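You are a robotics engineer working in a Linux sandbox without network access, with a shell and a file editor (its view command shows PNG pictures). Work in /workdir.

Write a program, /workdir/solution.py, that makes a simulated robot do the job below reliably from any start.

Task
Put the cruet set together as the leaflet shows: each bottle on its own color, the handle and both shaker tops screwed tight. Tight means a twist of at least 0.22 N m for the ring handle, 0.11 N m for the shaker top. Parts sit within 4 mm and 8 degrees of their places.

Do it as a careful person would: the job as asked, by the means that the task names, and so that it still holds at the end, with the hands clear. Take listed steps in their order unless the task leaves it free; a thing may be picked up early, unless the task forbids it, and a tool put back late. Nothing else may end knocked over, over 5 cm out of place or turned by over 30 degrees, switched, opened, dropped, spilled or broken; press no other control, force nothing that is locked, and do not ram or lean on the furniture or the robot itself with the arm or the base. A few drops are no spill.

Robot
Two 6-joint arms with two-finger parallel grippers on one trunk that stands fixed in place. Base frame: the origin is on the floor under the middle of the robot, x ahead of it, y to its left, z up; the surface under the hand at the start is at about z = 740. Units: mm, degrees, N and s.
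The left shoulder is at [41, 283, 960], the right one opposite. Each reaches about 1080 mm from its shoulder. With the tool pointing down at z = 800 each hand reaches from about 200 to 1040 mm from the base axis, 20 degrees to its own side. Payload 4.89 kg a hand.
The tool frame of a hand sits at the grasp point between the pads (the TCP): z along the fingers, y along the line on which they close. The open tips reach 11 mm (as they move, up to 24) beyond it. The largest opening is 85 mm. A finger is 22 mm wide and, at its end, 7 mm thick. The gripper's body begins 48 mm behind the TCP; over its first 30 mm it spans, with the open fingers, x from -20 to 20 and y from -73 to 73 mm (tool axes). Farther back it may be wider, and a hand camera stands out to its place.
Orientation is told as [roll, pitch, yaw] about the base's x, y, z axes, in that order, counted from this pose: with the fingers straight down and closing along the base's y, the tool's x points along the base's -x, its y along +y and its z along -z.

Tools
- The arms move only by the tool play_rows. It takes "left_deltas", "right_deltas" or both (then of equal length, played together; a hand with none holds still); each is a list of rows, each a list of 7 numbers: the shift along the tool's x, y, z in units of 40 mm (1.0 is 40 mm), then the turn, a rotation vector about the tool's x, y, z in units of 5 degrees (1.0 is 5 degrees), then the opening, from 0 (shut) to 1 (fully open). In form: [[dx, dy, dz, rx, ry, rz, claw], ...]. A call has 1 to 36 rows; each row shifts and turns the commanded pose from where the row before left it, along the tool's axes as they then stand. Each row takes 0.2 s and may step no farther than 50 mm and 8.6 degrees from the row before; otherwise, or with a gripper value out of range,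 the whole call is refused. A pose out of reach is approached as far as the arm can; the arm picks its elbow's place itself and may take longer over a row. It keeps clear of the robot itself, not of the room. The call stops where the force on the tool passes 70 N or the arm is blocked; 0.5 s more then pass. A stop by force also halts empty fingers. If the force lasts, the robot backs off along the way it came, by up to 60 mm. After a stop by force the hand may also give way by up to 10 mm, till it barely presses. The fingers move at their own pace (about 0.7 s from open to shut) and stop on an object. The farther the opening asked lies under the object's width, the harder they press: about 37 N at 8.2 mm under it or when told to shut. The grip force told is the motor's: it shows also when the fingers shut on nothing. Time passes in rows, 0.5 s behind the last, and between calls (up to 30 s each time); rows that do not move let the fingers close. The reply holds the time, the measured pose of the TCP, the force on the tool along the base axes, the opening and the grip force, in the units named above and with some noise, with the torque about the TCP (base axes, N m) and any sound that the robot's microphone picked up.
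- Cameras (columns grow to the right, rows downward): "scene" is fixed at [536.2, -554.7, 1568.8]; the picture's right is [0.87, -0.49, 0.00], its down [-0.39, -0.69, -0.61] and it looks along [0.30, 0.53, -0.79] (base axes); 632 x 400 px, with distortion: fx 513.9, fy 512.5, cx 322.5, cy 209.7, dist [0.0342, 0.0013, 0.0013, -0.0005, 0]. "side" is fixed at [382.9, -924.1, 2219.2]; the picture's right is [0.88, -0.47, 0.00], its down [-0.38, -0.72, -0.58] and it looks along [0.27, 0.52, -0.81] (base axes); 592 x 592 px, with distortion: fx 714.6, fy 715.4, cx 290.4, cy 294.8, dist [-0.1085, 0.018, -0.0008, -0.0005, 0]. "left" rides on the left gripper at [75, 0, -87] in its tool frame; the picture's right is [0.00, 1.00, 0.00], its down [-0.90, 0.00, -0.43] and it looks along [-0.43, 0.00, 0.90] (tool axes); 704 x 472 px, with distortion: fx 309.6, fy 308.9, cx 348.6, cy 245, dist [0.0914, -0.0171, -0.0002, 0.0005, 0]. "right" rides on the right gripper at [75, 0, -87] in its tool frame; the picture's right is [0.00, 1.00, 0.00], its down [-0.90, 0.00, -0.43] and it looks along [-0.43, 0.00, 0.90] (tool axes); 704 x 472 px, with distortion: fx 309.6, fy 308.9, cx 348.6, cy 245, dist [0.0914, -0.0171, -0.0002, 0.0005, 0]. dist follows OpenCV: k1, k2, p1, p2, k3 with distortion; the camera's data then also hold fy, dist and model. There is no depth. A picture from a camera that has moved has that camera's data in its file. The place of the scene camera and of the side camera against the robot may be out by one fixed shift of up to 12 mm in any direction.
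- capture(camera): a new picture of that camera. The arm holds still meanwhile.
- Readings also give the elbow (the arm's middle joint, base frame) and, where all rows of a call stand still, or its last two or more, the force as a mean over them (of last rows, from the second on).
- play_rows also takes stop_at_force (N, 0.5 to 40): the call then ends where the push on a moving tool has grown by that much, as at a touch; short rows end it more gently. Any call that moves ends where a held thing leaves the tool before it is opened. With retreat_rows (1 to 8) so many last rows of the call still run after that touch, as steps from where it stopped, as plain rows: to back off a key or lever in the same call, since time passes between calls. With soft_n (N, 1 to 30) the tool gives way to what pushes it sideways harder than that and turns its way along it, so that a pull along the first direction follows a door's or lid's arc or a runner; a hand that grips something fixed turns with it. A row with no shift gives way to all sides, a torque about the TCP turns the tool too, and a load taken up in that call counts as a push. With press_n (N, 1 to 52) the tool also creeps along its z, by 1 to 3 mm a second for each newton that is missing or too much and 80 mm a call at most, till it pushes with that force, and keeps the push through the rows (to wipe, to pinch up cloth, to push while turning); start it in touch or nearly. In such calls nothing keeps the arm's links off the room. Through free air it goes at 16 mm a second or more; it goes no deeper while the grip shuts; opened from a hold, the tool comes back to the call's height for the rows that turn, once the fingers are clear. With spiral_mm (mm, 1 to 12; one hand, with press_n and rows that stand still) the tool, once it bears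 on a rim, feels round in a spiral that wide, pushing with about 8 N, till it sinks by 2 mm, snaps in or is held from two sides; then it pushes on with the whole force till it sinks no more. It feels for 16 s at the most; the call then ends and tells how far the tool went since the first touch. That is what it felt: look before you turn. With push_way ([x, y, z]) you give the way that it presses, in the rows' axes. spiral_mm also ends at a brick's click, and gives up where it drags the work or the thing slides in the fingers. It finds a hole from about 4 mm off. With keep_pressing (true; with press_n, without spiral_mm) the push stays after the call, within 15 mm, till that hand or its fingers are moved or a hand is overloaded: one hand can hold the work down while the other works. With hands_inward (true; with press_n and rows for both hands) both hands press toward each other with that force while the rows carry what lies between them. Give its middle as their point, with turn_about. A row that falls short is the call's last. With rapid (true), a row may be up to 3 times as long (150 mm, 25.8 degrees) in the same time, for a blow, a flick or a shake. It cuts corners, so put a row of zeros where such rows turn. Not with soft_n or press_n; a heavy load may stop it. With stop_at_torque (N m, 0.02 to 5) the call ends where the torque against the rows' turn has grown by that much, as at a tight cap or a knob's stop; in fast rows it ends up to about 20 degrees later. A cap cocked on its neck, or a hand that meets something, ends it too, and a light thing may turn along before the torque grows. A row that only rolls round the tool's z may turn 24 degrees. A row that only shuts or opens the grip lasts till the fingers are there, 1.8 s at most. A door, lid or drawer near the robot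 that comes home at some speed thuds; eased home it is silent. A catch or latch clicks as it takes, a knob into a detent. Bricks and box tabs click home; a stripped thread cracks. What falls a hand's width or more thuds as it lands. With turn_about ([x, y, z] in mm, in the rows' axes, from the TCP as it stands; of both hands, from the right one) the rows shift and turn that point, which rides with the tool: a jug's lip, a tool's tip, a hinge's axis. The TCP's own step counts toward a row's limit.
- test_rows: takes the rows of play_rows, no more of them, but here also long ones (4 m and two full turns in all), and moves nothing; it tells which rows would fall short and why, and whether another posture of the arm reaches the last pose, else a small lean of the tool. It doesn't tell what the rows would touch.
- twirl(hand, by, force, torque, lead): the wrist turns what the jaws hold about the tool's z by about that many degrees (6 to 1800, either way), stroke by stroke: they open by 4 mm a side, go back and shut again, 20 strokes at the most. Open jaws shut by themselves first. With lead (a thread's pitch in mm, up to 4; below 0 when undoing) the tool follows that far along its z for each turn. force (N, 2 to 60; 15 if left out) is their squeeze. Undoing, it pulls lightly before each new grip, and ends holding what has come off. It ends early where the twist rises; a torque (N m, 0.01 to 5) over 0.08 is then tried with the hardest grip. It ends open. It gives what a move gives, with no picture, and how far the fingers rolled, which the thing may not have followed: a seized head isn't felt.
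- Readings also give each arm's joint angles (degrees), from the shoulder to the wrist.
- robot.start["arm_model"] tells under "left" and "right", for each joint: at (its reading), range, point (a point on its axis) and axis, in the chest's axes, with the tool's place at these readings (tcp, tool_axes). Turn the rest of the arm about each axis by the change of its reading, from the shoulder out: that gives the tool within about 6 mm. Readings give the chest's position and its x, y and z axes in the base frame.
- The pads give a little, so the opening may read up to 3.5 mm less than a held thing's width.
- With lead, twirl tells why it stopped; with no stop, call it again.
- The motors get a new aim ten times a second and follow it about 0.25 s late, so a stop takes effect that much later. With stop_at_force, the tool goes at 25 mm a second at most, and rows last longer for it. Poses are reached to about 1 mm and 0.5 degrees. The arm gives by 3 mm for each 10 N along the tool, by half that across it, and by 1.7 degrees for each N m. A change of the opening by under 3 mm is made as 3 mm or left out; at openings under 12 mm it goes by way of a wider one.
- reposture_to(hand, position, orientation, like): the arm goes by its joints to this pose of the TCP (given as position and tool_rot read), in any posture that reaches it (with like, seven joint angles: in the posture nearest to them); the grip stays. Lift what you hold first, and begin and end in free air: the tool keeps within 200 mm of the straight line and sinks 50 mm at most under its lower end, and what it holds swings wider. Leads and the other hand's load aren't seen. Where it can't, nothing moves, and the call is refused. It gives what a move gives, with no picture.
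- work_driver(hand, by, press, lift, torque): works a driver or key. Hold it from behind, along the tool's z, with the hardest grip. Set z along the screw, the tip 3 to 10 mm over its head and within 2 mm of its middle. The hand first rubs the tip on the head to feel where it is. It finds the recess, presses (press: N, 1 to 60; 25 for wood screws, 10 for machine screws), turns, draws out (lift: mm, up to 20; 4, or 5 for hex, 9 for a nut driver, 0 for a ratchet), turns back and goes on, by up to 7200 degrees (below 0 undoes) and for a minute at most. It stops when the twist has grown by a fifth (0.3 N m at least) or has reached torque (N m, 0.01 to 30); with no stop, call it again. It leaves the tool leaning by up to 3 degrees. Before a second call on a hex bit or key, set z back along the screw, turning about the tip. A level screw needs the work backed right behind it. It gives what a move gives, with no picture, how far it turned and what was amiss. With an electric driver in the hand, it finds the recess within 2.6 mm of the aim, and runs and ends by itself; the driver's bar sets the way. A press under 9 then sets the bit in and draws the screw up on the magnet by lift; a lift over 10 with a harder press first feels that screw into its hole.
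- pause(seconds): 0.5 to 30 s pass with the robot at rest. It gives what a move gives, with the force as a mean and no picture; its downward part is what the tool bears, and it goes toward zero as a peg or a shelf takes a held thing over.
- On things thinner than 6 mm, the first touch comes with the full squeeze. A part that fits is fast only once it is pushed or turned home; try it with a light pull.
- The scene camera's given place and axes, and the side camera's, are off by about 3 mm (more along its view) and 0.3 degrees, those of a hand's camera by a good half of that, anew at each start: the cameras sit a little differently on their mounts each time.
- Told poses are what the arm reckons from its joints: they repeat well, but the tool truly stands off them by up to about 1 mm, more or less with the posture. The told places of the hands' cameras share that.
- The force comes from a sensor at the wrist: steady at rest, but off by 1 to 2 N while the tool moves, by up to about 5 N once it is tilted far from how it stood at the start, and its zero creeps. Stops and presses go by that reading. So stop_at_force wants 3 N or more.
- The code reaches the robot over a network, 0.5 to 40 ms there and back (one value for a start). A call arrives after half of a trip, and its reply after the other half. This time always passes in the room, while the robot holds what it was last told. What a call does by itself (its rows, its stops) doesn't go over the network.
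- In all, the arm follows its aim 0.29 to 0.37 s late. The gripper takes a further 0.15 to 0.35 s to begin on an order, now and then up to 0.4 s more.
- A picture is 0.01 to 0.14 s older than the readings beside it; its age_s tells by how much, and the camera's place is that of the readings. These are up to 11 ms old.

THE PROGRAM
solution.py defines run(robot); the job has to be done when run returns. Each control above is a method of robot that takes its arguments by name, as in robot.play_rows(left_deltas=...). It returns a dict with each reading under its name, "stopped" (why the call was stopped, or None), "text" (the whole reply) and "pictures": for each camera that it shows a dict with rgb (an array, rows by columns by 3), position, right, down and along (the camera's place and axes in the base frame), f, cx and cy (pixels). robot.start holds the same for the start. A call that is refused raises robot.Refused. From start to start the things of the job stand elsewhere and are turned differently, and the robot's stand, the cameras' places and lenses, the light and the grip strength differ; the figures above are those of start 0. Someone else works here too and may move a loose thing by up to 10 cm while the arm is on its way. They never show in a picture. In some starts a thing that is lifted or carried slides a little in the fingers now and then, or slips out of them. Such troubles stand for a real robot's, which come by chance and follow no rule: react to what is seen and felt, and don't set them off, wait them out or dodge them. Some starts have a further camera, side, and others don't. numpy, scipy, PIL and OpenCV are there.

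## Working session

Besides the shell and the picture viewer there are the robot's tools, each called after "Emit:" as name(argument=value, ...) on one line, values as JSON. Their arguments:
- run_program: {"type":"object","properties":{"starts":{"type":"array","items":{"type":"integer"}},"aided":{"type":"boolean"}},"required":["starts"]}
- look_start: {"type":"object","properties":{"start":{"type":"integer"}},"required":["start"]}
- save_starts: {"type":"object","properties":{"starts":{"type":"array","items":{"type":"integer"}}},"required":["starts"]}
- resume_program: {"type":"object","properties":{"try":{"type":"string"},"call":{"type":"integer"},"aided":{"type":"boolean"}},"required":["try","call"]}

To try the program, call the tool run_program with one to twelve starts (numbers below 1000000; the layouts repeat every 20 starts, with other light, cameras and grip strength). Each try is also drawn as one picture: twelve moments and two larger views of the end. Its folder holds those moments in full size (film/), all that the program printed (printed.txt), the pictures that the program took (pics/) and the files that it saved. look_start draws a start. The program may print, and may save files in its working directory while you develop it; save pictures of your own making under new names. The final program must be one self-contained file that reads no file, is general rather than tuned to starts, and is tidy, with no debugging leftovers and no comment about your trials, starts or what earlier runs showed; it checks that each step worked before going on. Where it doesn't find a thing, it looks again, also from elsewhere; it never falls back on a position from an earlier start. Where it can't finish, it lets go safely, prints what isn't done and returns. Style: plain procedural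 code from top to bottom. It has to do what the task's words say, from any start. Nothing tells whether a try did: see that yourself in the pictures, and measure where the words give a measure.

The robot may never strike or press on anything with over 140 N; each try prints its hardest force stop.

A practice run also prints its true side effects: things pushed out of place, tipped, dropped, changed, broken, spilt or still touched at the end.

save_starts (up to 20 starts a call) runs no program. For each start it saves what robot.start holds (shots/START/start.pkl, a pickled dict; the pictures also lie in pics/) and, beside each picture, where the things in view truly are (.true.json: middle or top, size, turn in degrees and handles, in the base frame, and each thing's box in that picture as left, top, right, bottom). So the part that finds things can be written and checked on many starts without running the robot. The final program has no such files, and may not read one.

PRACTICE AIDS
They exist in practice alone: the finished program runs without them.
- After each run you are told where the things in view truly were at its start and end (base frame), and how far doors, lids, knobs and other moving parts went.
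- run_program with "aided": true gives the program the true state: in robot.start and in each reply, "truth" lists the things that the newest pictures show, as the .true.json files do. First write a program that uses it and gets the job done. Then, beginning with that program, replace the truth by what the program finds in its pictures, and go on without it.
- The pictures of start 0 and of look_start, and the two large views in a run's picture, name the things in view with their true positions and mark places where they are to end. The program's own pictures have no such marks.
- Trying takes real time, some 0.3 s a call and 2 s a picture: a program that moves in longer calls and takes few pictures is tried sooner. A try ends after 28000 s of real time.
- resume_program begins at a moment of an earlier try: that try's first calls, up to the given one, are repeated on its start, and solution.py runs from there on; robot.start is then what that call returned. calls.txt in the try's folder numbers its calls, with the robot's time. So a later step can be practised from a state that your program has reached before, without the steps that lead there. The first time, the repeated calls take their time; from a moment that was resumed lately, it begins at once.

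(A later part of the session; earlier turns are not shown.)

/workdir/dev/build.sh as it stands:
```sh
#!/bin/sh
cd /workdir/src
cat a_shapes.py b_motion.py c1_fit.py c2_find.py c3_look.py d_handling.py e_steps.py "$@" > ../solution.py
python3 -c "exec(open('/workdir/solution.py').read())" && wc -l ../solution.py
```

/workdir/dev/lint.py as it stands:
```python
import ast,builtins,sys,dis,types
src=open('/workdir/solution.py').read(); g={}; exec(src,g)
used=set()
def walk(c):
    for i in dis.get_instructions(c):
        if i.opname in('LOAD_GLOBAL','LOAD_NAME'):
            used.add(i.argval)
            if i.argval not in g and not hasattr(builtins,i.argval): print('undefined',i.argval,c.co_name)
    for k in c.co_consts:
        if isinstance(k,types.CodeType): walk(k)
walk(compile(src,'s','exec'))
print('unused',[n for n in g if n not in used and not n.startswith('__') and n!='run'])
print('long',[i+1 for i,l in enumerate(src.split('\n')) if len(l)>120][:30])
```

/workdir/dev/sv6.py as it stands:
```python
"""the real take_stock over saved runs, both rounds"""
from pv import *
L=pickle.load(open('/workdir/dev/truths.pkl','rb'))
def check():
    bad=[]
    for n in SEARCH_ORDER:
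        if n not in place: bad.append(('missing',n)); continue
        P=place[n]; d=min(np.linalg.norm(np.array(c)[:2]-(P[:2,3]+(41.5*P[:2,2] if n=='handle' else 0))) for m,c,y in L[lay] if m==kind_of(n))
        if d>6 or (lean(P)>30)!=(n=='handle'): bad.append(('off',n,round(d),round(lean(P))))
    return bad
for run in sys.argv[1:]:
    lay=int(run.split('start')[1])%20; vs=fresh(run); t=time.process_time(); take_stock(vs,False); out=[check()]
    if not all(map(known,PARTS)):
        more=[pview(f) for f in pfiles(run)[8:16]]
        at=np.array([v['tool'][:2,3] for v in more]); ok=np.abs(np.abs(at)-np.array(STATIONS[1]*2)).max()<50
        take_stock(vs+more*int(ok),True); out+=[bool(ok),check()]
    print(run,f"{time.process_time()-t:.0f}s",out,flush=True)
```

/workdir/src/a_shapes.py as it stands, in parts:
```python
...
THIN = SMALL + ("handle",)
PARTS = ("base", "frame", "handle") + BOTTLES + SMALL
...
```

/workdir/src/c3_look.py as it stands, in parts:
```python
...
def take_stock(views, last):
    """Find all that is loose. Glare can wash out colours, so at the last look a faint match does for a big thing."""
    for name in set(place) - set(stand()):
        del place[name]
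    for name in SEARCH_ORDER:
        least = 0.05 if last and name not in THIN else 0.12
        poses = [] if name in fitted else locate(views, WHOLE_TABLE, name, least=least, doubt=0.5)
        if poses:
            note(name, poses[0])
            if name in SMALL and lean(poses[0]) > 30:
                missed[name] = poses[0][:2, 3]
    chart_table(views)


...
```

```bash
cd /workdir; grep -n "holder" src/[a-e]*.py; python3 - <<'EOF'
def sub(path, old, new):
    s=open(path).read(); assert s.count(old)==1,(path,old); open(path,'w').write(s.replace(old,new))
sub('src/c3_look.py','''        least = 0.05 if last and name not in THIN else 0.12
''','''        least = 0.05 if name not in PARTS or (last and name not in THIN) else 0.12
''')
EOF
dev/build.sh; python3 dev/lint.py; cd dev; export OMP_NUM_THREADS=1
(python3 sv6.py 023_start107 038_start127 > /tmp/a.out 2>&1 &  python3 sv6.py 026_start78 024_start53 > /tmp/b.out 2>&1; wait); cat /tmp/a.out /tmp/b.out; cd ..; sed -n 60,215p src/a_shapes.py; cat src/b_motion.py src/c1_fit.py
```

```text
src/a_shapes.py:154:    "holder": [skin([oblong((45, 22), 0), oblong((45, 22), 22), oblong(0.1, 22)], "wood")],
src/c3_look.py:5:SEARCH_ORDER = ("oil", "pepper", "vinegar", "base", "frame", "salt", "holder", "handle") + SMALL
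1528 ../solution.py
unused []
long []
023_start107 31s [[]]
038_start127 30s [[]]
026_start78 31s [[]]
024_start53 31s [[]]


def turn_of(pose):
    return Rotation.from_matrix(pose[:3, :3]).as_rotvec(degrees=True)


def gap(a, b):
    return np.linalg.norm(a[:3, 3] - b[:3, 3])


def angle(a, b):
    return np.linalg.norm(turn_of(inverse(a) @ b))


def lean(pose):
    return math.degrees(math.acos(np.clip(pose[2, 2], -1, 1)))


def kind_of(name):
    return name.rstrip("12")


# ---------------------------------------------------------------- shapes of the parts
# A shape is a list of skins. A skin is a series of closed outlines, from the
# underside round the outside to the top, with a colour for each band between them.

def circle(radius, z, apart=0.0):
    """A circle, or with its quarters set apart, a square with round corners."""
    a = (np.arange(24) + 0.5) * np.pi / 12
    ways = np.c_[np.cos(a), np.sin(a)]
    return np.c_[1.005 * radius * ways + apart * np.sign(ways), np.full(24, z)]


def oblong(half, z, cut=0.01, at=(0, 0)):
    x, y = np.broadcast_to(half, 2)
    side = np.array([(x, cut - y), (x, y - cut), (x - cut, y), (cut - x, y)])
    return np.c_[np.r_[side, -side] + at, np.full(8, z)]


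def skin(outlines, colours):
    return np.array(outlines), [colours] * (len(outlines) - 1) if isinstance(colours, str) else colours


def turned(profile, colours):
    return skin([circle(r + 0.01, z) for r, z in profile], colours)


def base_shape():
    skins = [skin([oblong(68, 0, 15), oblong(70, 0, 16), oblong(70, 17, 16), oblong(54, 17, 1)], "steel"),
             turned([(15, 17), (13, 17), (7.5, 26), (7.5, 44), (12, 46), (12, 50), (0, 50)], "steel"),
             skin([oblong(5, 50), oblong(5, POST_TOP), oblong(0.1, POST_TOP)], "steel"),
             turned([(2.7, POST_TOP), (2.7, PIN_TOP), (0, PIN_TOP)], "steel")]
    for name, at in POCKETS.items():
        pocket = [oblong(half, z, at=at) for half, z in ((34, 17), (19.4, 17), (19.4, 12), (17, 12), (0.1, 12))]
        skins.append(skin(pocket, ["steel"] * 3 + [COLOURS[name]]))
    return skins


def frame_shape():
    skins = [skin([oblong(62, 0, 11), oblong(63.9, 0, 12), oblong(63.9, 4, 12), oblong(54, 4, 1)], "steel"),
             turned([(12.2, 4), (12.2, 21), (8, 21)], "steel"),
             skin([oblong(8, 21), oblong(5.6, 21), oblong(5.6, 0)], ["steel", "dark"])]
    for at in POCKETS.values():
        skins.append(skin([oblong(28.5, 4, at=28.5 * np.sign(at)), oblong(19.6, 4, at=at),
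                           oblong(19.6, 0, at=at), oblong(21, 0, at=at)], "steel"))
    return skins


def handle_shape():
    ring = [apply(shift(0, 0, 62.2) @ turn(90, 0, 0), circle(16.5 + 3.8 * math.cos(a), 3.8 * math.sin(a)))
            for a in np.arange(-6, 8) * np.pi / 6]
    return [turned([(0, 0), (3.2, 0), (12, 0), (12, 16.3), (5.2, 22.3), (5.2, 45)], ["dark"] + ["steel"] * 4),
            skin(ring, "steel")]


def bottle_shape(name):
    top, colour = HEIGHTS[name], COLOURS[name]
    neck = [(10.7, 65.7), (10.7, 76.6), (9.7, top), (8, top)] if top < 90 else [(10.5, 81.3), (10.5, top), (5.8, top)]
    shoulder = neck[0][1]
    body = [circle(2.2 * math.cos(a) + 0.01, (2.2 if k < 4 else shoulder - 2.2) + 2.2 * math.sin(a), 15.6)
            for k, a in enumerate(np.radians([-90, -60, -30, 0, 0, 30, 60, 90]))]
    return [skin([circle(0, 0)] + body + [circle(0, shoulder)], colour),
            turned(neck + [(0, top)], [colour] * (len(neck) - 1) + ["dark"])]


SHAPES = {
    "base": base_shape(),
    "frame": frame_shape(),
    "handle": handle_shape(),
    **{name: bottle_shape(name) for name in BOTTLES},
    "top": [turned([(0, 16), (11.2, 16), (11.2, 0), (14.4, 0), (14.4, 16.3), (9.1, 22), (0, 22)],
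                   ["grey"] * 2 + ["steel"] * 4)],
    "stopper": [turned([(0, 0), (5.2, 0), (5.2, CORK), (10.3, CORK), (10.3, 17.5), (5, 21.5), (10.35, 25.2),
                        (10.35, 36.2), (6, 39.6), (3, 40.9), (0, 41.2)], ["wood"] * 2 + ["steel"] * 8)],
    "holder": [skin([oblong((45, 22), 0), oblong((45, 22), 22), oblong(0.1, 22)], "wood")],
}


def make_model(skins):
    """Triangles, surface points with their normals and colours, and edges of a shape."""
    triangles, surface, edges = [], [], []
    for outlines, colours in skins:
        after = np.roll(outlines, -1, axis=1)
        normals = unit(np.cross(after[1:] - outlines[:-1], outlines[1:] - after[:-1]))
        for j, colour in enumerate(colours):
            for i in range(outlines.shape[1]):
                a, b, c, d = outlines[j, i], after[j, i], after[j + 1, i], outlines[j + 1, i]
                wide = max(np.linalg.norm(b - a), np.linalg.norm(c - d))
                edges.append((a, d, normals[j, i], normals[j, i - 1], {colour}))
                if wide < 0.1:
                    continue
                triangles += [(a, b, c), (a, c, d)]
                if j:
                    edges.append((a, b, normals[j, i], normals[j - 1, i], {colour, colours[j - 1]}))
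                for v in spread(np.linalg.norm(d - a), 4):
                    p, q = a + v * (d - a), b + v * (c - b)
                    surface += [(p + u * (q - p), normals[j, i], colour) for u in spread(np.linalg.norm(q - p), 4)]
    marks = [(a + u * (b - a), unit(b - a), m, n, len(paints) > 1 or m @ n < 0.83, paints == {"steel"},
              length / len(spread(length, 2.5)))
             for a, b, m, n, paints in edges for length in [np.linalg.norm(b - a)] if length > 0.5
             for u in spread(length, 2.5) if len(paints) > 1 or m @ n < 0.9999]
    model = dict(zip(("points", "normals", "colours"), map(np.array, zip(*surface))))
    model.update(zip(("edge", "along", "left", "right", "sharp", "shiny", "length"), map(np.array, zip(*marks))))
    model["triangles"] = np.array(triangles)
    cloud = np.r_[model["points"], model["edge"][model["sharp"]]]
    model["cloud"] = cloud[np.unique(np.round(cloud / 3.5), axis=0, return_index=True)[1]]
    model["middle"] = model["cloud"].mean(axis=0)
    return model


def spread(length, spacing):
    count = max(1, round(length / spacing))
    return (np.arange(count) + 0.5) / count


MODELS = {kind: make_model(skins) for kind, skins in SHAPES.items()}


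def cloud_of(name, pose):
    return apply(pose, MODELS[kind_of(name)]["cloud"])


def middle_of(name, pose):
    return apply(pose, MODELS[kind_of(name)]["middle"])


def obstacles(*but):
    """Points on all things but these. While the stand is missing, it counts as being all round its last place."""
    clouds = [cloud_of(name, pose) for name, pose in place.items() if name not in but]
    if "base" in missed:
        block = np.mgrid[-190:191:19, -190:191:19, 0:161:20].reshape(3, -1).T
        clouds.append(block[np.linalg.norm(block[:, :2], axis=1) < 190] + (*missed["base"], TABLE))
    return np.vstack([table["clutter"]] + clouds)


# ---------------------------------------------------------------- the arms

UPPER_ARM, FOREARM, WRIST_ASIDE, WRIST_LINK, WRIST_TO_TCP = 425, 392, 134, 100, 242
DOWN = np.diag([-1.0, 1.0, -1.0, 1.0])


def shoulder_of(hand):
    return np.array([60.0, 420.0 * HANDS[hand], 960.0])


def nearest_hands(spot):
    return sorted(HANDS, key=lambda hand: np.linalg.norm(spot - shoulder_of(hand)[:2]))


def wrist_of(hand, position, axis):
    """The wrist's middle, the normal of the arm's plane and the way of the wrist's link."""
    wrist = position - WRIST_TO_TCP * axis
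    x, y, _ = wrist - shoulder_of(hand)
    heading = math.atan2(y, x) + math.asin(HANDS[hand] * WRIST_ASIDE / max(math.hypot(x, y), WRIST_ASIDE))
    normal = np.array([-math.sin(heading), math.cos(heading), 0])
    return wrist, normal, unit(np.cross(axis, normal))


def spin_of(hand, tool):
    """How far the last joint is turned in this pose."""
    _, _, way = wrist_of(hand, tool[:3, 3], tool[:3, 2])
    return math.degrees(math.atan2(way @ -tool[:3, 1], way @ -tool[:3, 0]))


def tool_pose(hand, position, axis, spin):
    _, _, way = wrist_of(hand, position, axis)
    pose = shift(*position)
    pose[:3, :3] = np.c_[-way, np.cross(way, axis), axis]
    return pose @ turn(0, 0, -spin)


def arm_points(hand, tool):
    """Wrist, wrist link's end, forearm's end and elbow; None where the pose is out of reach."""
    wrist, normal, way = wrist_of(hand, tool[:3, 3], tool[:3, 2])
    knee = wrist - WRIST_LINK * way
    end = knee + HANDS[hand] * WRIST_ASIDE * normal
    span = end - shoulder_of(hand)
    length = np.linalg.norm(span)
    at_other_arm = np.linalg.norm(wrist - shoulder_of(hand) * [1, -1, 1]) < 400
    if not 260 < length < UPPER_ARM + FOREARM - 14 or abs(spin_of(hand, tool)) > 169 or at_other_arm:
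        return None
    ahead = (length ** 2 + UPPER_ARM ** 2 - FOREARM ** 2) / (2 * length)
    up = math.sqrt(UPPER_ARM ** 2 - ahead ** 2)
    return wrist, knee, end, shoulder_of(hand) + (ahead * span + up * np.cross(span, normal)) / length


def reachable(hand, *tools):
    return all(arm_points(hand, tool) is not None for tool in tools)


def tip_reach(width):
    """How far the finger tips stand beyond the TCP at this opening."""
    return math.sqrt(57.15 ** 2 - (width / 2 - 5.1) ** 2) - 32.85


def gripper_boxes(width):
    """Lower and upper corners of the boxes that make up the gripper's half on the +y side."""
    y, z = width / 2, tip_reach(width)
    return np.array([[(-11, y, z - 38), (11, y + 7, z)],
                     [(-11, y, z - 46), (11, y + 13, z - 6)],
                     [(-14, y + 3, z - 60), (14, y + 22, z - 30)],
                     [(-14, y + 3, z - 64), (14, y + 31, z - 39)],
                     [(-20, 0, -100), (20, max(61, y + 31), -40)],
                     [(-40, 0, -200), (40, 43, -78)],
                     [(30, 0, -124), (88, 25, -80)],
                     [(88, 0, -124), (101, 25, -98)],
                     [(-57, 0, -126), (-30, 19, -83)]])


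def table_room(tool, width):
    low, high = gripper_boxes(width).transpose(1, 0, 2)
    up = tool[2, :3] * [1, -np.sign(tool[2, 1]), 1]
    heights = tool[2, 3] - TABLE + np.minimum(low * up, high * up).sum(axis=1)
    return min(heights[:2].min(), heights[2:].min() - 8)


def room(hand, tool, width, points):
    """The least distance of gripper and forearm from the points."""
    local = apply(inverse(tool), points)
    local[:, 1] = np.abs(local[:, 1])
    local = local[(np.abs(local[:, 0]) < 140) & (local[:, 1] < 115) & (local[:, 2] < 65)]
    least = 40.0
    for low, high in gripper_boxes(width):
        beyond = np.maximum(np.maximum(low - local, local - high), 0)
        least = min(least, np.sqrt((beyond ** 2).sum(axis=1).min(initial=1e4)))
    joints = [tool[:3, 3] - 150 * tool[:3, 2], *(arm_points(hand, tool) or ())]
    for a, b in zip(joints, joints[1:]):
        if min(a[2], b[2]) < points[:, 2].max() + 110:
            share = np.clip((points - a) @ (b - a) / ((b - a) @ (b - a)), 0, 1)
            least = min(least, np.linalg.norm(points - a - share[:, None] * (b - a), axis=1).min() - 68,
                        min(a[2], b[2]) - TABLE - 68)
    return least


# ---------------------------------------------------------------- moving

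def reading(hand, what):
    return link["reading"][f"{hand}_{what}"]


def measured(hand):
    pose = shift(*reading(hand, "position"))
    pose[:3, :3] = Rotation.from_euler("xyz", reading(hand, "tool_rot"), degrees=True).as_matrix()
    return pose @ DOWN


def play(hand, poses, **options):
    """Lead the tool through these poses, a row each. True if it was stopped or fell short."""
    for first in range(0, len(poses), 36):
        rows = []
        for pose in poses[first:first + 36]:
            step = inverse(aim[hand]) @ pose
            rows.append([float(v) for v in (*step[:3, 3] / 40, *turn_of(step) / 5, claw[hand] / 85)])
            aim[hand] = pose
        link["reading"] = link["robot"].play_rows(**{f"{hand}_deltas": rows}, **options)
        stopped = link["reading"]["stopped"] or "out of reach" in link["reading"]["text"]
        if stopped or "press_n" in options:
            aim[hand] = measured(hand)
        if stopped:
            return True
    return False


def blend(hand, a, b, share):
    """A pose between a and b; the last joint turns evenly, so it never winds past its end."""
    position, axis = ((1 - share) * a[:3, k] + share * b[:3, k] for k in (3, 2))
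    if angle(a, b) < 20:
        pose = a @ turn(*share * turn_of(inverse(a) @ b))
        pose[:3, 3] = position
        return pose
    return tool_pose(hand, position, unit(axis), (1 - share) * spin_of(hand, a) + share * spin_of(hand, b))


def leg(hand, a, b, stride):
    count = max(1, math.ceil(gap(a, b) / stride), math.ceil(angle(a, b) / 8))
    while True:
        poses = [a] + [blend(hand, a, b, (i + 1) / count) for i in range(count)]
        if max(map(angle, poses, poses[1:])) < 8.2:
            return poses[1:]
        count += 1 + count // 4


def move(hand, *goals, stride=40, **options):
    stops = [aim[hand], *goals]
    return play(hand, [pose for a, b in zip(stops, goals) for pose in leg(hand, a, b, stride)], **options)


def rise(hand, height, stride=20, **options):
    return move(hand, shift(0, 0, height) @ aim[hand], stride=stride, **options)


def settle(hand, goal):
    """Go to a pose in free air and take out what the readings show to be left over."""
    stopped = move(hand, goal, stride=15)
    for _ in range(3):
        if stopped or (gap(measured(hand), goal) < 0.3 and angle(measured(hand), goal) < 0.3):
            break
        aim[hand] = measured(hand)
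        stopped = move(hand, goal)
    return stopped


def jaws(hand, width):
    claw[hand] = float(np.clip(width, 0, 85))
    play(hand, [aim[hand]])
    return reading(hand, "gripper_width")


def raised(hand, tool, level):
    """The pose brought up to this level, and toward or away from the shoulder as far as the reach asks."""
    high = shift(0, 0, max(0, level - tool[2, 3])) @ tool
    inward, spin = unit((shoulder_of(hand) - high[:3, 3]) * [1, 1, 0]), np.clip(spin_of(hand, tool), -165, 165)
    for length, way in product(range(0, 250, 8), (1, -1)):
        pose = tool_pose(hand, high[:3, 3] + way * length * inward, tool[:3, 2], spin) if length else high
        if reachable(hand, pose):
            return pose
    return high


def travel(hand, goal, load=None):
    """Go up, across and down to a pose, high enough to clear all things. load: (part, its pose in the hand)."""
    points = obstacles(*(load or ())[:1])
    tree, width = cKDTree(points), reading(hand, "gripper_width")

    def clear(tool):
        if load:
            cloud = cloud_of(load[0], tool @ load[1])[::3]
            if cloud[:, 2].min() < TABLE + 18 or tree.query(cloud, distance_upper_bound=20)[0].min() < 20:
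                return False
        return room(hand, tool, max(width, claw[hand]), points) > 18

    start = aim[hand]
    lowest = max(min(start[2, 3], goal[2, 3]), 0 if load else TABLE + 150)
    for level in np.arange(lowest, TABLE + 340, 15).tolist() or [lowest]:
        over = raised(hand, start, level), raised(hand, goal, level)
        if all(map(clear, [over[0]] + leg(hand, *over, 20))):
            break
    return move(hand, *over, goal, stride=25 if load else 45)


def park(hand):
    spot = shift(420, 520 * HANDS[hand], 1020) @ DOWN
    if gap(aim[hand], spot) > 20:
        travel(hand, spot)


def use(hand):
    """Make room for this hand by parking the other one."""
    park("left" if hand == "right" else "right")


# ---------------------------------------------------------------- fitting shapes to pictures

mount = {hand: np.eye(4) for hand in HANDS}     # correction to the told place of each hand's camera
BOX_FACES = [(0, 1, 3), (0, 3, 2), (4, 6, 7), (4, 7, 5), (0, 4, 5), (0, 5, 1),
             (2, 3, 7), (2, 7, 6), (0, 2, 6), (0, 6, 4), (1, 5, 7), (1, 7, 3)]


def make_view(hand, picture):
    """A picture freed of distortion, with its camera and the fingers that stand in it."""
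    lens = np.array([[picture["f"], 0, picture["cx"] - 0.5], [0, picture["fy"], picture["cy"] - 0.5], [0, 0, 1]])
    rgb = np.asarray(picture["rgb"], np.float32)
    maps = cv2.initUndistortRectifyMap(lens, np.array(picture["dist"]), None, lens, rgb.shape[1::-1], cv2.CV_32FC1)
    camera = shift(*picture["position"])
    camera[:3, :3] = Rotation.from_matrix(np.c_[picture["right"], picture["down"], picture["along"]]).as_matrix()
    tool, boxes = measured(hand), gripper_boxes(reading(hand, "gripper_width"))[:5] + [[-1, 0, -1], [1, 1, 1]]
    corners = [np.array([(x, side * y, z) for x in box[:, 0] for y in box[:, 1] for z in np.maximum(box[:, 2], -62)])
               for box in boxes for side in (1, -1)]
    return {"hand": hand, "rgb": cv2.remap(rgb, *maps, cv2.INTER_CUBIC), "lens": lens, "told": camera, "tool": tool,
            "inside": cv2.erode(cv2.remap(np.ones(rgb.shape[:2], np.uint8), *maps, cv2.INTER_NEAREST),
                                np.ones((5, 5), np.uint8), borderValue=0),
            "fingers": apply(tool, np.vstack([box[np.array(BOX_FACES)] for box in corners]))}


def snap(hand):
    play(hand, [aim[hand]])
    return make_view(hand, link["robot"].capture(camera=hand)["pictures"][hand])


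def camera_of(view):
    return view["told"] @ mount[view["hand"]]


def project(view, camera, points):
    rays = apply(inverse(camera), points) @ view["lens"].T
    return rays[..., :2] / np.maximum(rays[..., 2:], 5)


def sample(image, pixels):
    flat = np.clip(pixels, -50, 2000).astype(np.float32).reshape(len(pixels), -1, 2)
    values = cv2.remap(image, flat, None, cv2.INTER_LINEAR)
    return values.reshape(pixels.shape[:-1] + image.shape[2:])


def in_sight(view, name, pose, points):
    """Which of these points of a part are neither hidden by anything nor out of the picture."""
    camera = camera_of(view)
    eye, rays = camera[:3, 3], unit(points - camera[:3, 3])
    solids = [view["fingers"]]
    for other, at in {**place, name: pose}.items():
        if name == "base" and other in fitted:
            at = pose @ inverse(place["base"]) @ at
        middle = at[:3, 3] - eye
        if np.linalg.norm(np.cross(rays[::8], middle), axis=1).min() < 110:
            solids.append(apply(at, MODELS[kind_of(other)]["triangles"]))
    corners = np.vstack(solids) - eye
    a, b, c = corners.transpose(1, 0, 2)
    size = np.einsum("ij,ij->i", a, np.cross(b, c))
    duals = (np.array([np.cross(b, c), np.cross(c, a), np.cross(a, b)]) / (size[:, None] + 1e-9))[:, abs(size) > 1]
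    shares = duals.astype(np.float32) @ (points - eye - 1.5 * rays).T.astype(np.float32)
    hidden = ((shares.min(axis=0) > 0) & (shares.sum(axis=0) > 1)).any(axis=0)
    return ~hidden & (sample(view["inside"], project(view, camera, points)) > 0)


def outline_of(view, name, pose):
    """The edge points of a part that this view should show, with their normals in the picture and weights."""
    model, camera = MODELS[kind_of(name)], camera_of(view)
    toward = unit(apply(inverse(pose), camera[:3, 3]) - model["edge"])
    left, right = ((toward * model[side]).sum(axis=1) for side in ("left", "right"))
    shown = np.flatnonzero((left * right < 0) | (model["sharp"] & (np.maximum(left, right) > 0.05)))
    shown = shown[in_sight(view, name, pose, apply(pose, model["edge"][shown]))]
    points = model["edge"][shown]
    along = (project(view, camera, apply(pose, points + 0.5 * model["along"][shown]))
             - project(view, camera, apply(pose, points - 0.5 * model["along"][shown])))
    weights = np.minimum(np.linalg.norm(along, axis=1) * model["length"][shown] / 4, 1)
    if name in SMALL and lean(pose) > 30:
        # Steel that mirrors the table hardly shows against it.
        skyward = [np.where(facing > 0, (2 * facing[:, None] * model[side] - toward) @ pose[2, :3], -1)
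                   for facing, side in ((left, "left"), (right, "right"))]
        weights *= np.where(model["shiny"], np.clip(0.66 + 1.7 * np.maximum(*skyward), 0.15, 1), 1)[shown]
    return points, unit(along) @ np.array([[0, 1], [-1, 0]]), weights


def edge_peaks(view, pixels, normals, steps):
    """Along each normal: how strong an edge lies at each step, and just where."""
    if "slopes" not in view:
        smooth = cv2.GaussianBlur(view["rgb"], (0, 0), 0.6)
        view["slopes"] = [cv2.Scharr(smooth, -1, dx, 1 - dx) / 32 for dx in (1, 0)]
    spots = pixels[:, None] + steps[:, None] * normals[:, None]
    gx, gy = (sample(slope, spots) for slope in view["slopes"])
    nx, ny = normals[:, 0, None, None], normals[:, 1, None, None]
    across, aslant = np.linalg.norm(gx * nx + gy * ny, axis=2), np.linalg.norm(gx * ny - gy * nx, axis=2)
    before, after = np.roll(across, 1, axis=1), np.roll(across, -1, axis=1)
    peak = (across > before) & (across >= after)
    peak[:, [0, -1]] = False
    strength = peak * across ** 2 / (across ** 2 + 4 * aslant ** 2 + 9 ** 2)
    return strength, steps + 0.5 * (before - after) / np.minimum(before + after - 2 * across, -1e-6)


def fit_edges(views, name, poses_at, spreads, widths=(2.0, 1.0, 0.7)):
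    """Find the numbers (of these spreads round zero) for which poses_at(numbers, view), the poses of
    part and camera, lays the part's edges on those in the pictures. Returns them and the share that match."""
    spreads = np.array(spreads, float)
    numbers = np.zeros(len(spreads))
    for round_, width in enumerate(widths):
        slopes, weights, strengths, offsets = [], [], [], []
        steps = np.arange(-24, 25.0) if round_ == 0 else np.arange(-6, 7.0)
        for view in views:
            points, normals, weight = outline_of(view, name, poses_at(numbers, view)[0])
            if len(points):
                pixels = [project(view, camera, apply(pose, points)) for pose, camera in
                          (poses_at(numbers + 0.01 * d, view) for d in np.r_[[0 * spreads], np.diag(spreads)])]
                slopes.append((100 * (np.array(pixels[1:]) - pixels[0]) * normals).sum(axis=2).T)
                strength, offset = edge_peaks(view, pixels[0], normals, steps)
                weights.append(weight), strengths.append(strength), offsets.append(offset)
        if sum(map(len, weights)) < 8:
            return numbers, 0.0
        slope, weight, strength, offset = map(np.concatenate, (slopes, weights, strengths, offsets))
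        starts = np.zeros((1, len(spreads)))
        if round_ == 0:
            table = np.max([np.roll(strength, k, axis=1) * math.exp(-0.5 * (k / width) ** 2)
                            for k in range(-4, 5)], axis=0) * weight[:, None]
            tries = np.r_[starts, np.random.default_rng(0).normal(size=(3000, len(spreads)))]
            cells = np.clip(np.rint(tries @ slope.T) + 24, 0, 48).astype(int)
            starts = tries[np.argsort(-table[np.arange(len(table)), cells].sum(axis=1))[:8]]
        results = []
        for change in starts:
            for blur in (width, width, 0.8 * width, 0.7 * width, 0.7 * width):
                miss = offset - (slope @ change)[:, None]
                match = strength * np.exp(-0.5 * (miss / blur) ** 2)
                best = np.arange(len(match)), match.argmax(axis=1)
                trust = weight * match[best]
                whole = numbers / spreads + change
                change = change + np.linalg.solve(slope.T @ (slope * trust[:, None]) + 2 * np.eye(len(spreads)),
                                                  slope.T @ (trust * miss[best]) - 2 * whole)
            results.append((trust.sum() - 0.5 * whole @ whole, trust.sum() / weight.sum(), change))
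        _, share, change = max(results, key=lambda result: result[0])
        numbers = numbers + change * spreads
    return numbers, share


def refine(views, name, pose, spreads, axes=None):
    """Fit a part's pose. spreads: how unsure it is in shift and turn, along and about these axes."""
    axes = shift(*middle_of(name, pose)) if axes is None else axes
    free = np.flatnonzero(spreads)

    def moved(numbers):
        change = np.zeros(6)
        change[free] = numbers
        return axes @ shift(*change[:3]) @ turn(*change[3:]) @ inverse(axes) @ pose

    numbers, share = fit_edges(views, name, lambda numbers, view: (moved(numbers), camera_of(view)),
                               np.array(spreads)[free])
    return moved(numbers), share
```

```bash
cd /workdir; dev/build.sh; mkdir -p bak/src_040; cp src/*.py bak/src_040/; cp solution.py bak/solution_040.py; md5sum solution.py
```

```text
1528 ../solution.py
f3b12dd93cf9978f68fbf0d4bf1add6e  solution.py
```

Emit:
run_program(starts=[144,145,146,147,148,149,150,151,152,153,154,155])

```text
start 144: the program ran to its end; ended at 936 s after 554 calls; force stops 0; side effects: none; picture: runs/040_start144/film.png
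truly, at the start (base frame, mm): cruet stand base middle [862.0, 47.0, 782.0], turned -89.0 degrees; bottle frame middle [794.0, 251.0, 750.0], turned 172.0 degrees; oil cruet middle [781.0, -370.0, 790.0], turned -41.0 degrees; cruet stopper middle [623.0, 286.0, 760.0], turned -40.0 degrees; vinegar cruet middle [752.0, -123.0, 790.0], turned 84.0 degrees; cruet stopper middle [684.0, 63.0, 760.0], turned -28.0 degrees; salt shaker middle [714.0, 5.0, 779.0], turned -80.0 degrees; pepper shaker middle [790.0, -267.0, 779.0], turned -126.0 degrees; ring handle middle [987.0, 110.0, 749.0], turned -163.0 degrees; shaker top middle [810.0, -60.0, 751.0], turned -107.0 degrees; shaker top middle [752.0, -50.0, 751.0], turned 104.0 degrees
truly, at the end (base frame, mm): cruet stand base middle [571.0, 148.0, 782.0], turned -113.0 degrees; bottle frame middle [571.0, 147.0, 800.0], turned 157.0 degrees; oil cruet middle [616.0, 165.0, 802.0], turned 67.0 degrees; cruet stopper middle [590.0, 102.0, 858.0], turned -96.0 degrees; vinegar cruet middle [590.0, 102.0, 802.0], turned 157.0 degrees; cruet stopper middle [616.0, 166.0, 858.0], turned -24.0 degrees; salt shaker middle [553.0, 192.0, 791.0], turned -26.0 degrees; pepper shaker middle [527.0, 130.0, 791.0], turned -26.0 degrees; ring handle middle [571.0, 148.0, 853.0], turned -25.0 degrees; shaker top middle [527.0, 130.0, 829.0], turned -88.0 degrees; shaker top middle [553.0, 192.0, 829.0], turned -177.0 degrees
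The cruet set is together.

start 145: the program ran to its end; ended at 994 s after 590 calls; force stops 0; side effects: none; picture: runs/040_start145/film.png
truly, at the start (base frame, mm): cruet stand base middle [856.0, -83.0, 782.0], turned -171.0 degrees; bottle frame middle [894.0, 97.0, 750.0], turned 14.0 degrees; oil cruet middle [645.0, -227.0, 790.0], turned 79.0 degrees; cruet stopper middle [779.0, 131.0, 760.0], turned -41.0 degrees; vinegar cruet middle [882.0, -421.0, 790.0], turned -135.0 degrees; cruet stopper middle [881.0, 288.0, 760.0], turned 109.0 degrees; salt shaker middle [636.0, -139.0, 779.0], turned 108.0 degrees; pepper shaker middle [837.0, -263.0, 779.0], turned 159.0 degrees; ring handle middle [827.0, 381.0, 749.0], turned -96.0 degrees; shaker top middle [673.0, -285.0, 751.0], turned -11.0 degrees; shaker top middle [818.0, -326.0, 751.0], turned 120.0 degrees; stopper holder middle [820.0, 250.0, 751.0], turned -90.0 degrees
truly, at the end (base frame, mm): cruet stand base middle [651.0, 60.0, 782.0], turned -150.0 degrees; bottle frame middle [651.0, 60.0, 800.0], turned -60.0 degrees; oil cruet middle [696.0, 48.0, 802.0], turned 120.0 degrees; cruet stopper middle [696.0, 48.0, 858.0], turned -44.0 degrees; vinegar cruet middle [639.0, 13.0, 802.0], turned -59.0 degrees; cruet stopper middle [639.0, 13.0, 858.0], turned 25.0 degrees; salt shaker middle [663.0, 106.0, 791.0], turned 116.0 degrees; pepper shaker middle [604.0, 72.0, 791.0], turned -153.0 degrees; ring handle middle [651.0, 60.0, 853.0], turned -28.0 degrees; shaker top middle [604.0, 72.0, 829.0], turned -15.0 degrees; shaker top middle [663.0, 106.0, 829.0], turned 175.0 degrees
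The cruet set is together.

start 146: the program ran to its end; ended at 1039 s after 635 calls; force stops 0; side effects: none; picture: runs/040_start146/film.png
truly, at the start (base frame, mm): cruet stand base middle [686.0, -49.0, 782.0], turned 2.0 degrees; bottle frame middle [736.0, 169.0, 750.0], turned 11.0 degrees; oil cruet middle [781.0, -211.0, 790.0], turned -127.0 degrees; cruet stopper middle [960.0, 255.0, 760.0], turned -27.0 degrees; vinegar cruet middle [815.0, -137.0, 790.0], turned 164.0 degrees; cruet stopper middle [881.0, 430.0, 760.0], turned 55.0 degrees; salt shaker middle [841.0, -18.0, 779.0], turned -131.0 degrees; pepper shaker middle [810.0, -288.0, 779.0], turned -125.0 degrees; ring handle middle [882.0, 121.0, 749.0], turned -169.0 degrees; shaker top middle [851.0, -201.0, 751.0], turned -9.0 degrees; shaker top middle [960.0, -110.0, 751.0], turned -121.0 degrees
truly, at the end (base frame, mm): cruet stand base middle [628.0, -50.0, 782.0], turned -31.0 degrees; bottle frame middle [628.0, -50.0, 800.0], turned 59.0 degrees; oil cruet middle [616.0, -3.0, 802.0], turned -121.0 degrees; cruet stopper middle [675.0, -40.0, 858.0], turned -34.0 degrees; vinegar cruet middle [675.0, -39.0, 802.0], turned -121.0 degrees; cruet stopper middle [616.0, -3.0, 858.0], turned -23.0 degrees; salt shaker middle [581.0, -62.0, 791.0], turned -125.0 degrees; pepper shaker middle [640.0, -97.0, 791.0], turned -34.0 degrees; ring handle middle [628.0, -50.0, 853.0], turned -29.0 degrees; shaker top middle [640.0, -97.0, 829.0], turned 76.0 degrees; shaker top middle [581.0, -62.0, 829.0], turned -116.0 degrees
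The cruet set is together.

start 147: the program ran to its end; ended at 957 s after 590 calls; force stops 0; side effects: none; picture: runs/040_start147/film.png
truly, at the start (base frame, mm): cruet stand base middle [914.0, 207.0, 782.0], turned -103.0 degrees; bottle frame middle [672.0, 348.0, 750.0], turned 49.0 degrees; oil cruet middle [773.0, 174.0, 790.0], turned -30.0 degrees; cruet stopper middle [659.0, 474.0, 760.0], turned 26.0 degrees; vinegar cruet middle [847.0, -52.0, 790.0], turned 7.0 degrees; cruet stopper middle [921.0, 385.0, 760.0], turned -162.0 degrees; salt shaker middle [792.0, 107.0, 779.0], turned -84.0 degrees; pepper shaker middle [712.0, 84.0, 779.0], turned 150.0 degrees; ring handle middle [918.0, 61.0, 749.0], turned -177.0 degrees; shaker top middle [598.0, -147.0, 751.0], turned -129.0 degrees; shaker top middle [751.0, -61.0, 751.0], turned -34.0 degrees; stopper holder middle [820.0, 500.0, 751.0], turned -90.0 degrees
truly, at the end (base frame, mm): cruet stand base middle [570.0, 160.0, 782.0], turned -106.0 degrees; bottle frame middle [570.0, 160.0, 800.0], turned -16.0 degrees; oil cruet middle [611.0, 182.0, 802.0], turned 75.0 degrees; cruet stopper middle [612.0, 182.0, 858.0], turned 12.0 degrees; vinegar cruet middle [592.0, 117.0, 802.0], turned 74.0 degrees; cruet stopper middle [593.0, 117.0, 858.0], turned 145.0 degrees; salt shaker middle [546.0, 201.0, 791.0], turned 71.0 degrees; pepper shaker middle [528.0, 135.0, 791.0], turned 75.0 degrees; ring handle middle [570.0, 160.0, 853.0], turned -30.0 degrees; shaker top middle [528.0, 135.0, 829.0], turned -69.0 degrees; shaker top middle [546.0, 201.0, 829.0], turned -68.0 degrees
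The cruet set is together.

start 148: the program ran to its end; ended at 1010 s after 634 calls; force stops 0; side effects: none; picture: runs/040_start148/film.png
truly, at the start (base frame, mm): cruet stand base middle [857.0, 56.0, 782.0], turned -99.0 degrees; bottle frame middle [981.0, 418.0, 750.0], turned -18.0 degrees; oil cruet middle [695.0, 43.0, 790.0], turned 67.0 degrees; cruet stopper middle [791.0, 557.0, 760.0], turned 135.0 degrees; vinegar cruet middle [921.0, -108.0, 790.0], turned -169.0 degrees; cruet stopper middle [971.0, 53.0, 760.0], turned -53.0 degrees; salt shaker middle [908.0, -235.0, 779.0], turned -2.0 degrees; pepper shaker middle [610.0, -289.0, 779.0], turned -117.0 degrees; ring handle middle [907.0, 242.0, 749.0], turned 30.0 degrees; shaker top middle [691.0, -26.0, 751.0], turned 58.0 degrees; shaker top middle [784.0, -108.0, 751.0], turned 165.0 degrees; stopper holder middle [820.0, 450.0, 751.0], turned -90.0 degrees
truly, at the end (base frame, mm): cruet stand base middle [569.0, 159.0, 782.0], turned -106.0 degrees; bottle frame middle [569.0, 159.0, 800.0], turned -16.0 degrees; oil cruet middle [610.0, 182.0, 802.0], turned 164.0 degrees; cruet stopper middle [611.0, 182.0, 858.0], turned 133.0 degrees; vinegar cruet middle [593.0, 117.0, 802.0], turned -106.0 degrees; cruet stopper middle [594.0, 118.0, 858.0], turned -102.0 degrees; salt shaker middle [546.0, 201.0, 791.0], turned -20.0 degrees; pepper shaker middle [527.0, 136.0, 791.0], turned -20.0 degrees; ring handle middle [569.0, 159.0, 853.0], turned -16.0 degrees; shaker top middle [527.0, 136.0, 829.0], turned 112.0 degrees; shaker top middle [546.0, 201.0, 829.0], turned 131.0 degrees
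The cruet set is together.

start 149: the program ran to its end; ended at 1074 s after 667 calls; force stops 0; side effects: none; picture: runs/040_start149/film.png
truly, at the start (base frame, mm): cruet stand base middle [757.0, 71.0, 782.0], turned -164.0 degrees; bottle frame middle [648.0, 275.0, 750.0], turned -176.0 degrees; oil cruet middle [900.0, -306.0, 790.0], turned -121.0 degrees; cruet stopper middle [964.0, 266.0, 760.0], turned 156.0 degrees; vinegar cruet middle [897.0, -52.0, 790.0], turned -155.0 degrees; cruet stopper middle [1003.0, 352.0, 760.0], turned -11.0 degrees; salt shaker middle [636.0, -66.0, 779.0], turned -177.0 degrees; pepper shaker middle [866.0, -190.0, 779.0], turned -58.0 degrees; ring handle middle [908.0, 239.0, 749.0], turned -1.0 degrees; shaker top middle [733.0, -120.0, 751.0], turned -62.0 degrees; shaker top middle [711.0, -71.0, 751.0], turned -91.0 degrees
truly, at the end (base frame, mm): cruet stand base middle [570.0, 80.0, 782.0], turned 165.0 degrees; bottle frame middle [570.0, 80.0, 800.0], turned 165.0 degrees; oil cruet middle [594.0, 38.0, 802.0], turned -16.0 degrees; cruet stopper middle [594.0, 38.0, 858.0], turned 127.0 degrees; vinegar cruet middle [528.0, 55.0, 802.0], turned -106.0 degrees; cruet stopper middle [529.0, 54.0, 858.0], turned -13.0 degrees; salt shaker middle [612.0, 104.0, 791.0], turned -109.0 degrees; pepper shaker middle [546.0, 121.0, 791.0], turned -19.0 degrees; ring handle middle [570.0, 80.0, 853.0], turned -17.0 degrees; shaker top middle [612.0, 104.0, 829.0], turned -52.0 degrees; shaker top middle [546.0, 121.0, 829.0], turned -4.0 degrees
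The cruet set is together.

start 150: the program ran to its end; ended at 1260 s after 780 calls; force stops 0; side effects: none; picture: runs/040_start150/film.png
truly, at the start (base frame, mm): cruet stand base middle [867.0, 12.0, 782.0], turned 178.0 degrees; bottle frame middle [651.0, 153.0, 750.0], turned 4.0 degrees; oil cruet middle [785.0, -176.0, 790.0], turned 19.0 degrees; cruet stopper middle [905.0, 412.0, 760.0], turned 0.0 degrees; vinegar cruet middle [721.0, -22.0, 790.0], turned -162.0 degrees; cruet stopper middle [971.0, -8.0, 760.0], turned -152.0 degrees; salt shaker middle [667.0, -91.0, 779.0], turned 148.0 degrees; pepper shaker middle [802.0, -270.0, 779.0], turned 71.0 degrees; ring handle middle [900.0, 244.0, 749.0], turned -98.0 degrees; shaker top middle [896.0, -264.0, 751.0], turned -164.0 degrees; shaker top middle [975.0, -198.0, 751.0], turned -100.0 degrees; stopper holder middle [820.0, 350.0, 751.0], turned -90.0 degrees
truly, at the end (base frame, mm): cruet stand base middle [571.0, -218.0, 782.0], turned 135.0 degrees; bottle frame middle [572.0, -218.0, 800.0], turned 44.0 degrees; oil cruet middle [572.0, -267.0, 802.0], turned -45.0 degrees; cruet stopper middle [572.0, -267.0, 858.0], turned -88.0 degrees; vinegar cruet middle [523.0, -218.0, 802.0], turned -136.0 degrees; cruet stopper middle [1016.0, 29.0, 759.0], turned 52.0 degrees; salt shaker middle [620.0, -218.0, 791.0], turned 132.0 degrees; pepper shaker middle [572.0, -170.0, 791.0], turned 131.0 degrees; ring handle middle [571.0, -218.0, 853.0], turned -48.0 degrees; shaker top middle [572.0, -170.0, 829.0], turned -93.0 degrees; shaker top middle [620.0, -218.0, 829.0], turned -103.0 degrees
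Not done: the stopper in the vinegar cruet

start 151: the program ran to its end; ended at 1066 s after 675 calls; force stops 0; side effects: none; picture: runs/040_start151/film.png
truly, at the start (base frame, mm): cruet stand base middle [899.0, 30.0, 782.0], turned -164.0 degrees; bottle frame middle [635.0, 82.0, 750.0], turned 133.0 degrees; oil cruet middle [732.0, -380.0, 790.0], turned -160.0 degrees; cruet stopper middle [791.0, 246.0, 760.0], turned 139.0 degrees; vinegar cruet middle [907.0, -229.0, 790.0], turned 119.0 degrees; cruet stopper middle [659.0, 219.0, 760.0], turned -158.0 degrees; salt shaker middle [732.0, -59.0, 779.0], turned -158.0 degrees; pepper shaker middle [776.0, 91.0, 779.0], turned 11.0 degrees; ring handle middle [914.0, 396.0, 749.0], turned -27.0 degrees; shaker top middle [572.0, -137.0, 751.0], turned -87.0 degrees; shaker top middle [833.0, -339.0, 751.0], turned -32.0 degrees; stopper holder middle [820.0, 350.0, 751.0], turned -90.0 degrees
truly, at the end (base frame, mm): cruet stand base middle [702.0, -220.0, 782.0], turned 60.0 degrees; bottle frame middle [702.0, -220.0, 800.0], turned 60.0 degrees; oil cruet middle [656.0, -234.0, 802.0], turned -120.0 degrees; cruet stopper middle [656.0, -234.0, 858.0], turned 96.0 degrees; vinegar cruet middle [689.0, -174.0, 802.0], turned 150.0 degrees; cruet stopper middle [690.0, -174.0, 858.0], turned -140.0 degrees; salt shaker middle [715.0, -267.0, 791.0], turned -124.0 degrees; pepper shaker middle [749.0, -208.0, 791.0], turned -124.0 degrees; ring handle middle [702.0, -220.0, 853.0], turned -15.0 degrees; shaker top middle [715.0, -267.0, 829.0], turned 180.0 degrees; shaker top middle [749.0, -208.0, 829.0], turned -21.0 degrees
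The cruet set is together.

start 152: the program ran to its end; ended at 1025 s after 607 calls; force stops 0; side effects: none; picture: runs/040_start152/film.png
truly, at the start (base frame, mm): cruet stand base middle [782.0, 73.0, 782.0], turned 105.0 degrees; bottle frame middle [847.0, 282.0, 750.0], turned -86.0 degrees; oil cruet middle [861.0, -96.0, 790.0], turned -99.0 degrees; cruet stopper middle [678.0, 538.0, 760.0], turned 43.0 degrees; vinegar cruet middle [974.0, 130.0, 790.0], turned 53.0 degrees; cruet stopper middle [735.0, 479.0, 760.0], turned 12.0 degrees; salt shaker middle [696.0, -230.0, 779.0], turned -30.0 degrees; pepper shaker middle [982.0, -29.0, 779.0], turned 80.0 degrees; ring handle middle [673.0, 243.0, 749.0], turned 91.0 degrees; shaker top middle [865.0, -168.0, 751.0], turned -124.0 degrees; shaker top middle [683.0, -54.0, 751.0], turned 133.0 degrees; stopper holder middle [820.0, 450.0, 751.0], turned -90.0 degrees
truly, at the end (base frame, mm): cruet stand base middle [630.0, 90.0, 782.0], turned 75.0 degrees; bottle frame middle [631.0, 90.0, 800.0], turned -105.0 degrees; oil cruet middle [588.0, 65.0, 802.0], turned 75.0 degrees; cruet stopper middle [607.0, 132.0, 858.0], turned -31.0 degrees; vinegar cruet middle [607.0, 133.0, 802.0], turned 74.0 degrees; cruet stopper middle [589.0, 65.0, 858.0], turned -6.0 degrees; salt shaker middle [654.0, 48.0, 791.0], turned 71.0 degrees; pepper shaker middle [672.0, 114.0, 791.0], turned -19.0 degrees; ring handle middle [630.0, 90.0, 853.0], turned 150.0 degrees; shaker top middle [654.0, 48.0, 829.0], turned -39.0 degrees; shaker top middle [672.0, 114.0, 829.0], turned 141.0 degrees
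The cruet set is together.

start 153: the program ran to its end; ended at 1070 s after 648 calls; force stops 0; side effects: none; picture: runs/040_start153/film.png
truly, at the start (base frame, mm): cruet stand base middle [709.0, 22.0, 782.0], turned -163.0 degrees; bottle frame middle [727.0, 242.0, 750.0], turned 130.0 degrees; oil cruet middle [569.0, -213.0, 790.0], turned 84.0 degrees; cruet stopper middle [865.0, 328.0, 760.0], turned 31.0 degrees; vinegar cruet middle [864.0, -20.0, 790.0], turned -19.0 degrees; cruet stopper middle [960.0, 270.0, 760.0], turned 172.0 degrees; salt shaker middle [844.0, 75.0, 779.0], turned -39.0 degrees; pepper shaker middle [869.0, -260.0, 779.0], turned 24.0 degrees; ring handle middle [920.0, 171.0, 749.0], turned 107.0 degrees; shaker top middle [929.0, 73.0, 751.0], turned 134.0 degrees; shaker top middle [636.0, -129.0, 751.0], turned 178.0 degrees; stopper holder middle [820.0, 450.0, 751.0], turned -90.0 degrees
truly, at the end (base frame, mm): cruet stand base middle [649.0, 30.0, 782.0], turned 149.0 degrees; bottle frame middle [649.0, 29.0, 800.0], turned 59.0 degrees; oil cruet middle [661.0, -17.0, 802.0], turned 60.0 degrees; cruet stopper middle [603.0, 18.0, 858.0], turned 22.0 degrees; vinegar cruet middle [603.0, 18.0, 802.0], turned 60.0 degrees; cruet stopper middle [661.0, -17.0, 858.0], turned 119.0 degrees; salt shaker middle [696.0, 42.0, 791.0], turned 146.0 degrees; pepper shaker middle [637.0, 76.0, 791.0], turned 56.0 degrees; ring handle middle [649.0, 30.0, 853.0], turned 150.0 degrees; shaker top middle [696.0, 42.0, 829.0], turned 174.0 degrees; shaker top middle [637.0, 76.0, 829.0], turned 129.0 degrees
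The cruet set is together.

start 154: the program ran to its end; ended at 979 s after 606 calls; force stops 0; side effects: none; picture: runs/040_start154/film.png
truly, at the start (base frame, mm): cruet stand base middle [849.0, 65.0, 782.0], turned -174.0 degrees; bottle frame middle [628.0, 220.0, 750.0], turned -73.0 degrees; oil cruet middle [958.0, -273.0, 790.0], turned 38.0 degrees; cruet stopper middle [758.0, 517.0, 760.0], turned 49.0 degrees; vinegar cruet middle [879.0, -282.0, 790.0], turned 86.0 degrees; cruet stopper middle [815.0, 333.0, 760.0], turned 60.0 degrees; salt shaker middle [808.0, -118.0, 779.0], turned 29.0 degrees; pepper shaker middle [601.0, 57.0, 779.0], turned 78.0 degrees; ring handle middle [848.0, 244.0, 749.0], turned -93.0 degrees; shaker top middle [744.0, -190.0, 751.0], turned -65.0 degrees; shaker top middle [961.0, -61.0, 751.0], turned -41.0 degrees
truly, at the end (base frame, mm): cruet stand base middle [580.0, -137.0, 782.0], turned 150.0 degrees; bottle frame middle [580.0, -137.0, 800.0], turned -30.0 degrees; oil cruet middle [592.0, -184.0, 802.0], turned -119.0 degrees; cruet stopper middle [533.0, -150.0, 858.0], turned 13.0 degrees; vinegar cruet middle [533.0, -150.0, 802.0], turned 150.0 degrees; cruet stopper middle [592.0, -184.0, 858.0], turned -4.0 degrees; salt shaker middle [627.0, -125.0, 791.0], turned 56.0 degrees; pepper shaker middle [567.0, -90.0, 791.0], turned -31.0 degrees; ring handle middle [580.0, -137.0, 853.0], turned -45.0 degrees; shaker top middle [567.0, -90.0, 829.0], turned 9.0 degrees; shaker top middle [627.0, -125.0, 829.0], turned -46.0 degrees
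The cruet set is together.

start 155: the program ran to its end; ended at 1094 s after 642 calls; force stops 0; side effects: none; picture: runs/040_start155/film.png
truly, at the start (base frame, mm): cruet stand base middle [882.0, 59.0, 782.0], turned 168.0 degrees; bottle frame middle [625.0, 258.0, 750.0], turned 96.0 degrees; oil cruet middle [796.0, -229.0, 790.0], turned -70.0 degrees; cruet stopper middle [941.0, 409.0, 760.0], turned 115.0 degrees; vinegar cruet middle [902.0, -90.0, 790.0], turned 153.0 degrees; cruet stopper middle [845.0, 360.0, 760.0], turned 15.0 degrees; salt shaker middle [860.0, -267.0, 779.0], turned -93.0 degrees; pepper shaker middle [739.0, -47.0, 779.0], turned 65.0 degrees; ring handle middle [863.0, 254.0, 749.0], turned 33.0 degrees; shaker top middle [588.0, -147.0, 751.0], turned 82.0 degrees; shaker top middle [930.0, -179.0, 751.0], turned 49.0 degrees; stopper holder middle [820.0, 450.0, 751.0], turned -90.0 degrees
truly, at the end (base frame, mm): cruet stand base middle [569.0, 47.0, 782.0], turned 144.0 degrees; bottle frame middle [570.0, 47.0, 800.0], turned 54.0 degrees; oil cruet middle [577.0, 0.0, 802.0], turned -126.0 degrees; cruet stopper middle [577.0, -1.0, 858.0], turned 49.0 degrees; vinegar cruet middle [522.0, 39.0, 802.0], turned -126.0 degrees; cruet stopper middle [523.0, 39.0, 858.0], turned 8.0 degrees; salt shaker middle [617.0, 54.0, 791.0], turned -40.0 degrees; pepper shaker middle [560.0, 94.0, 791.0], turned 144.0 degrees; ring handle middle [569.0, 47.0, 853.0], turned -38.0 degrees; shaker top middle [617.0, 54.0, 829.0], turned 86.0 degrees; shaker top middle [560.0, 94.0, 829.0], turned 134.0 degrees
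The cruet set is together.
```

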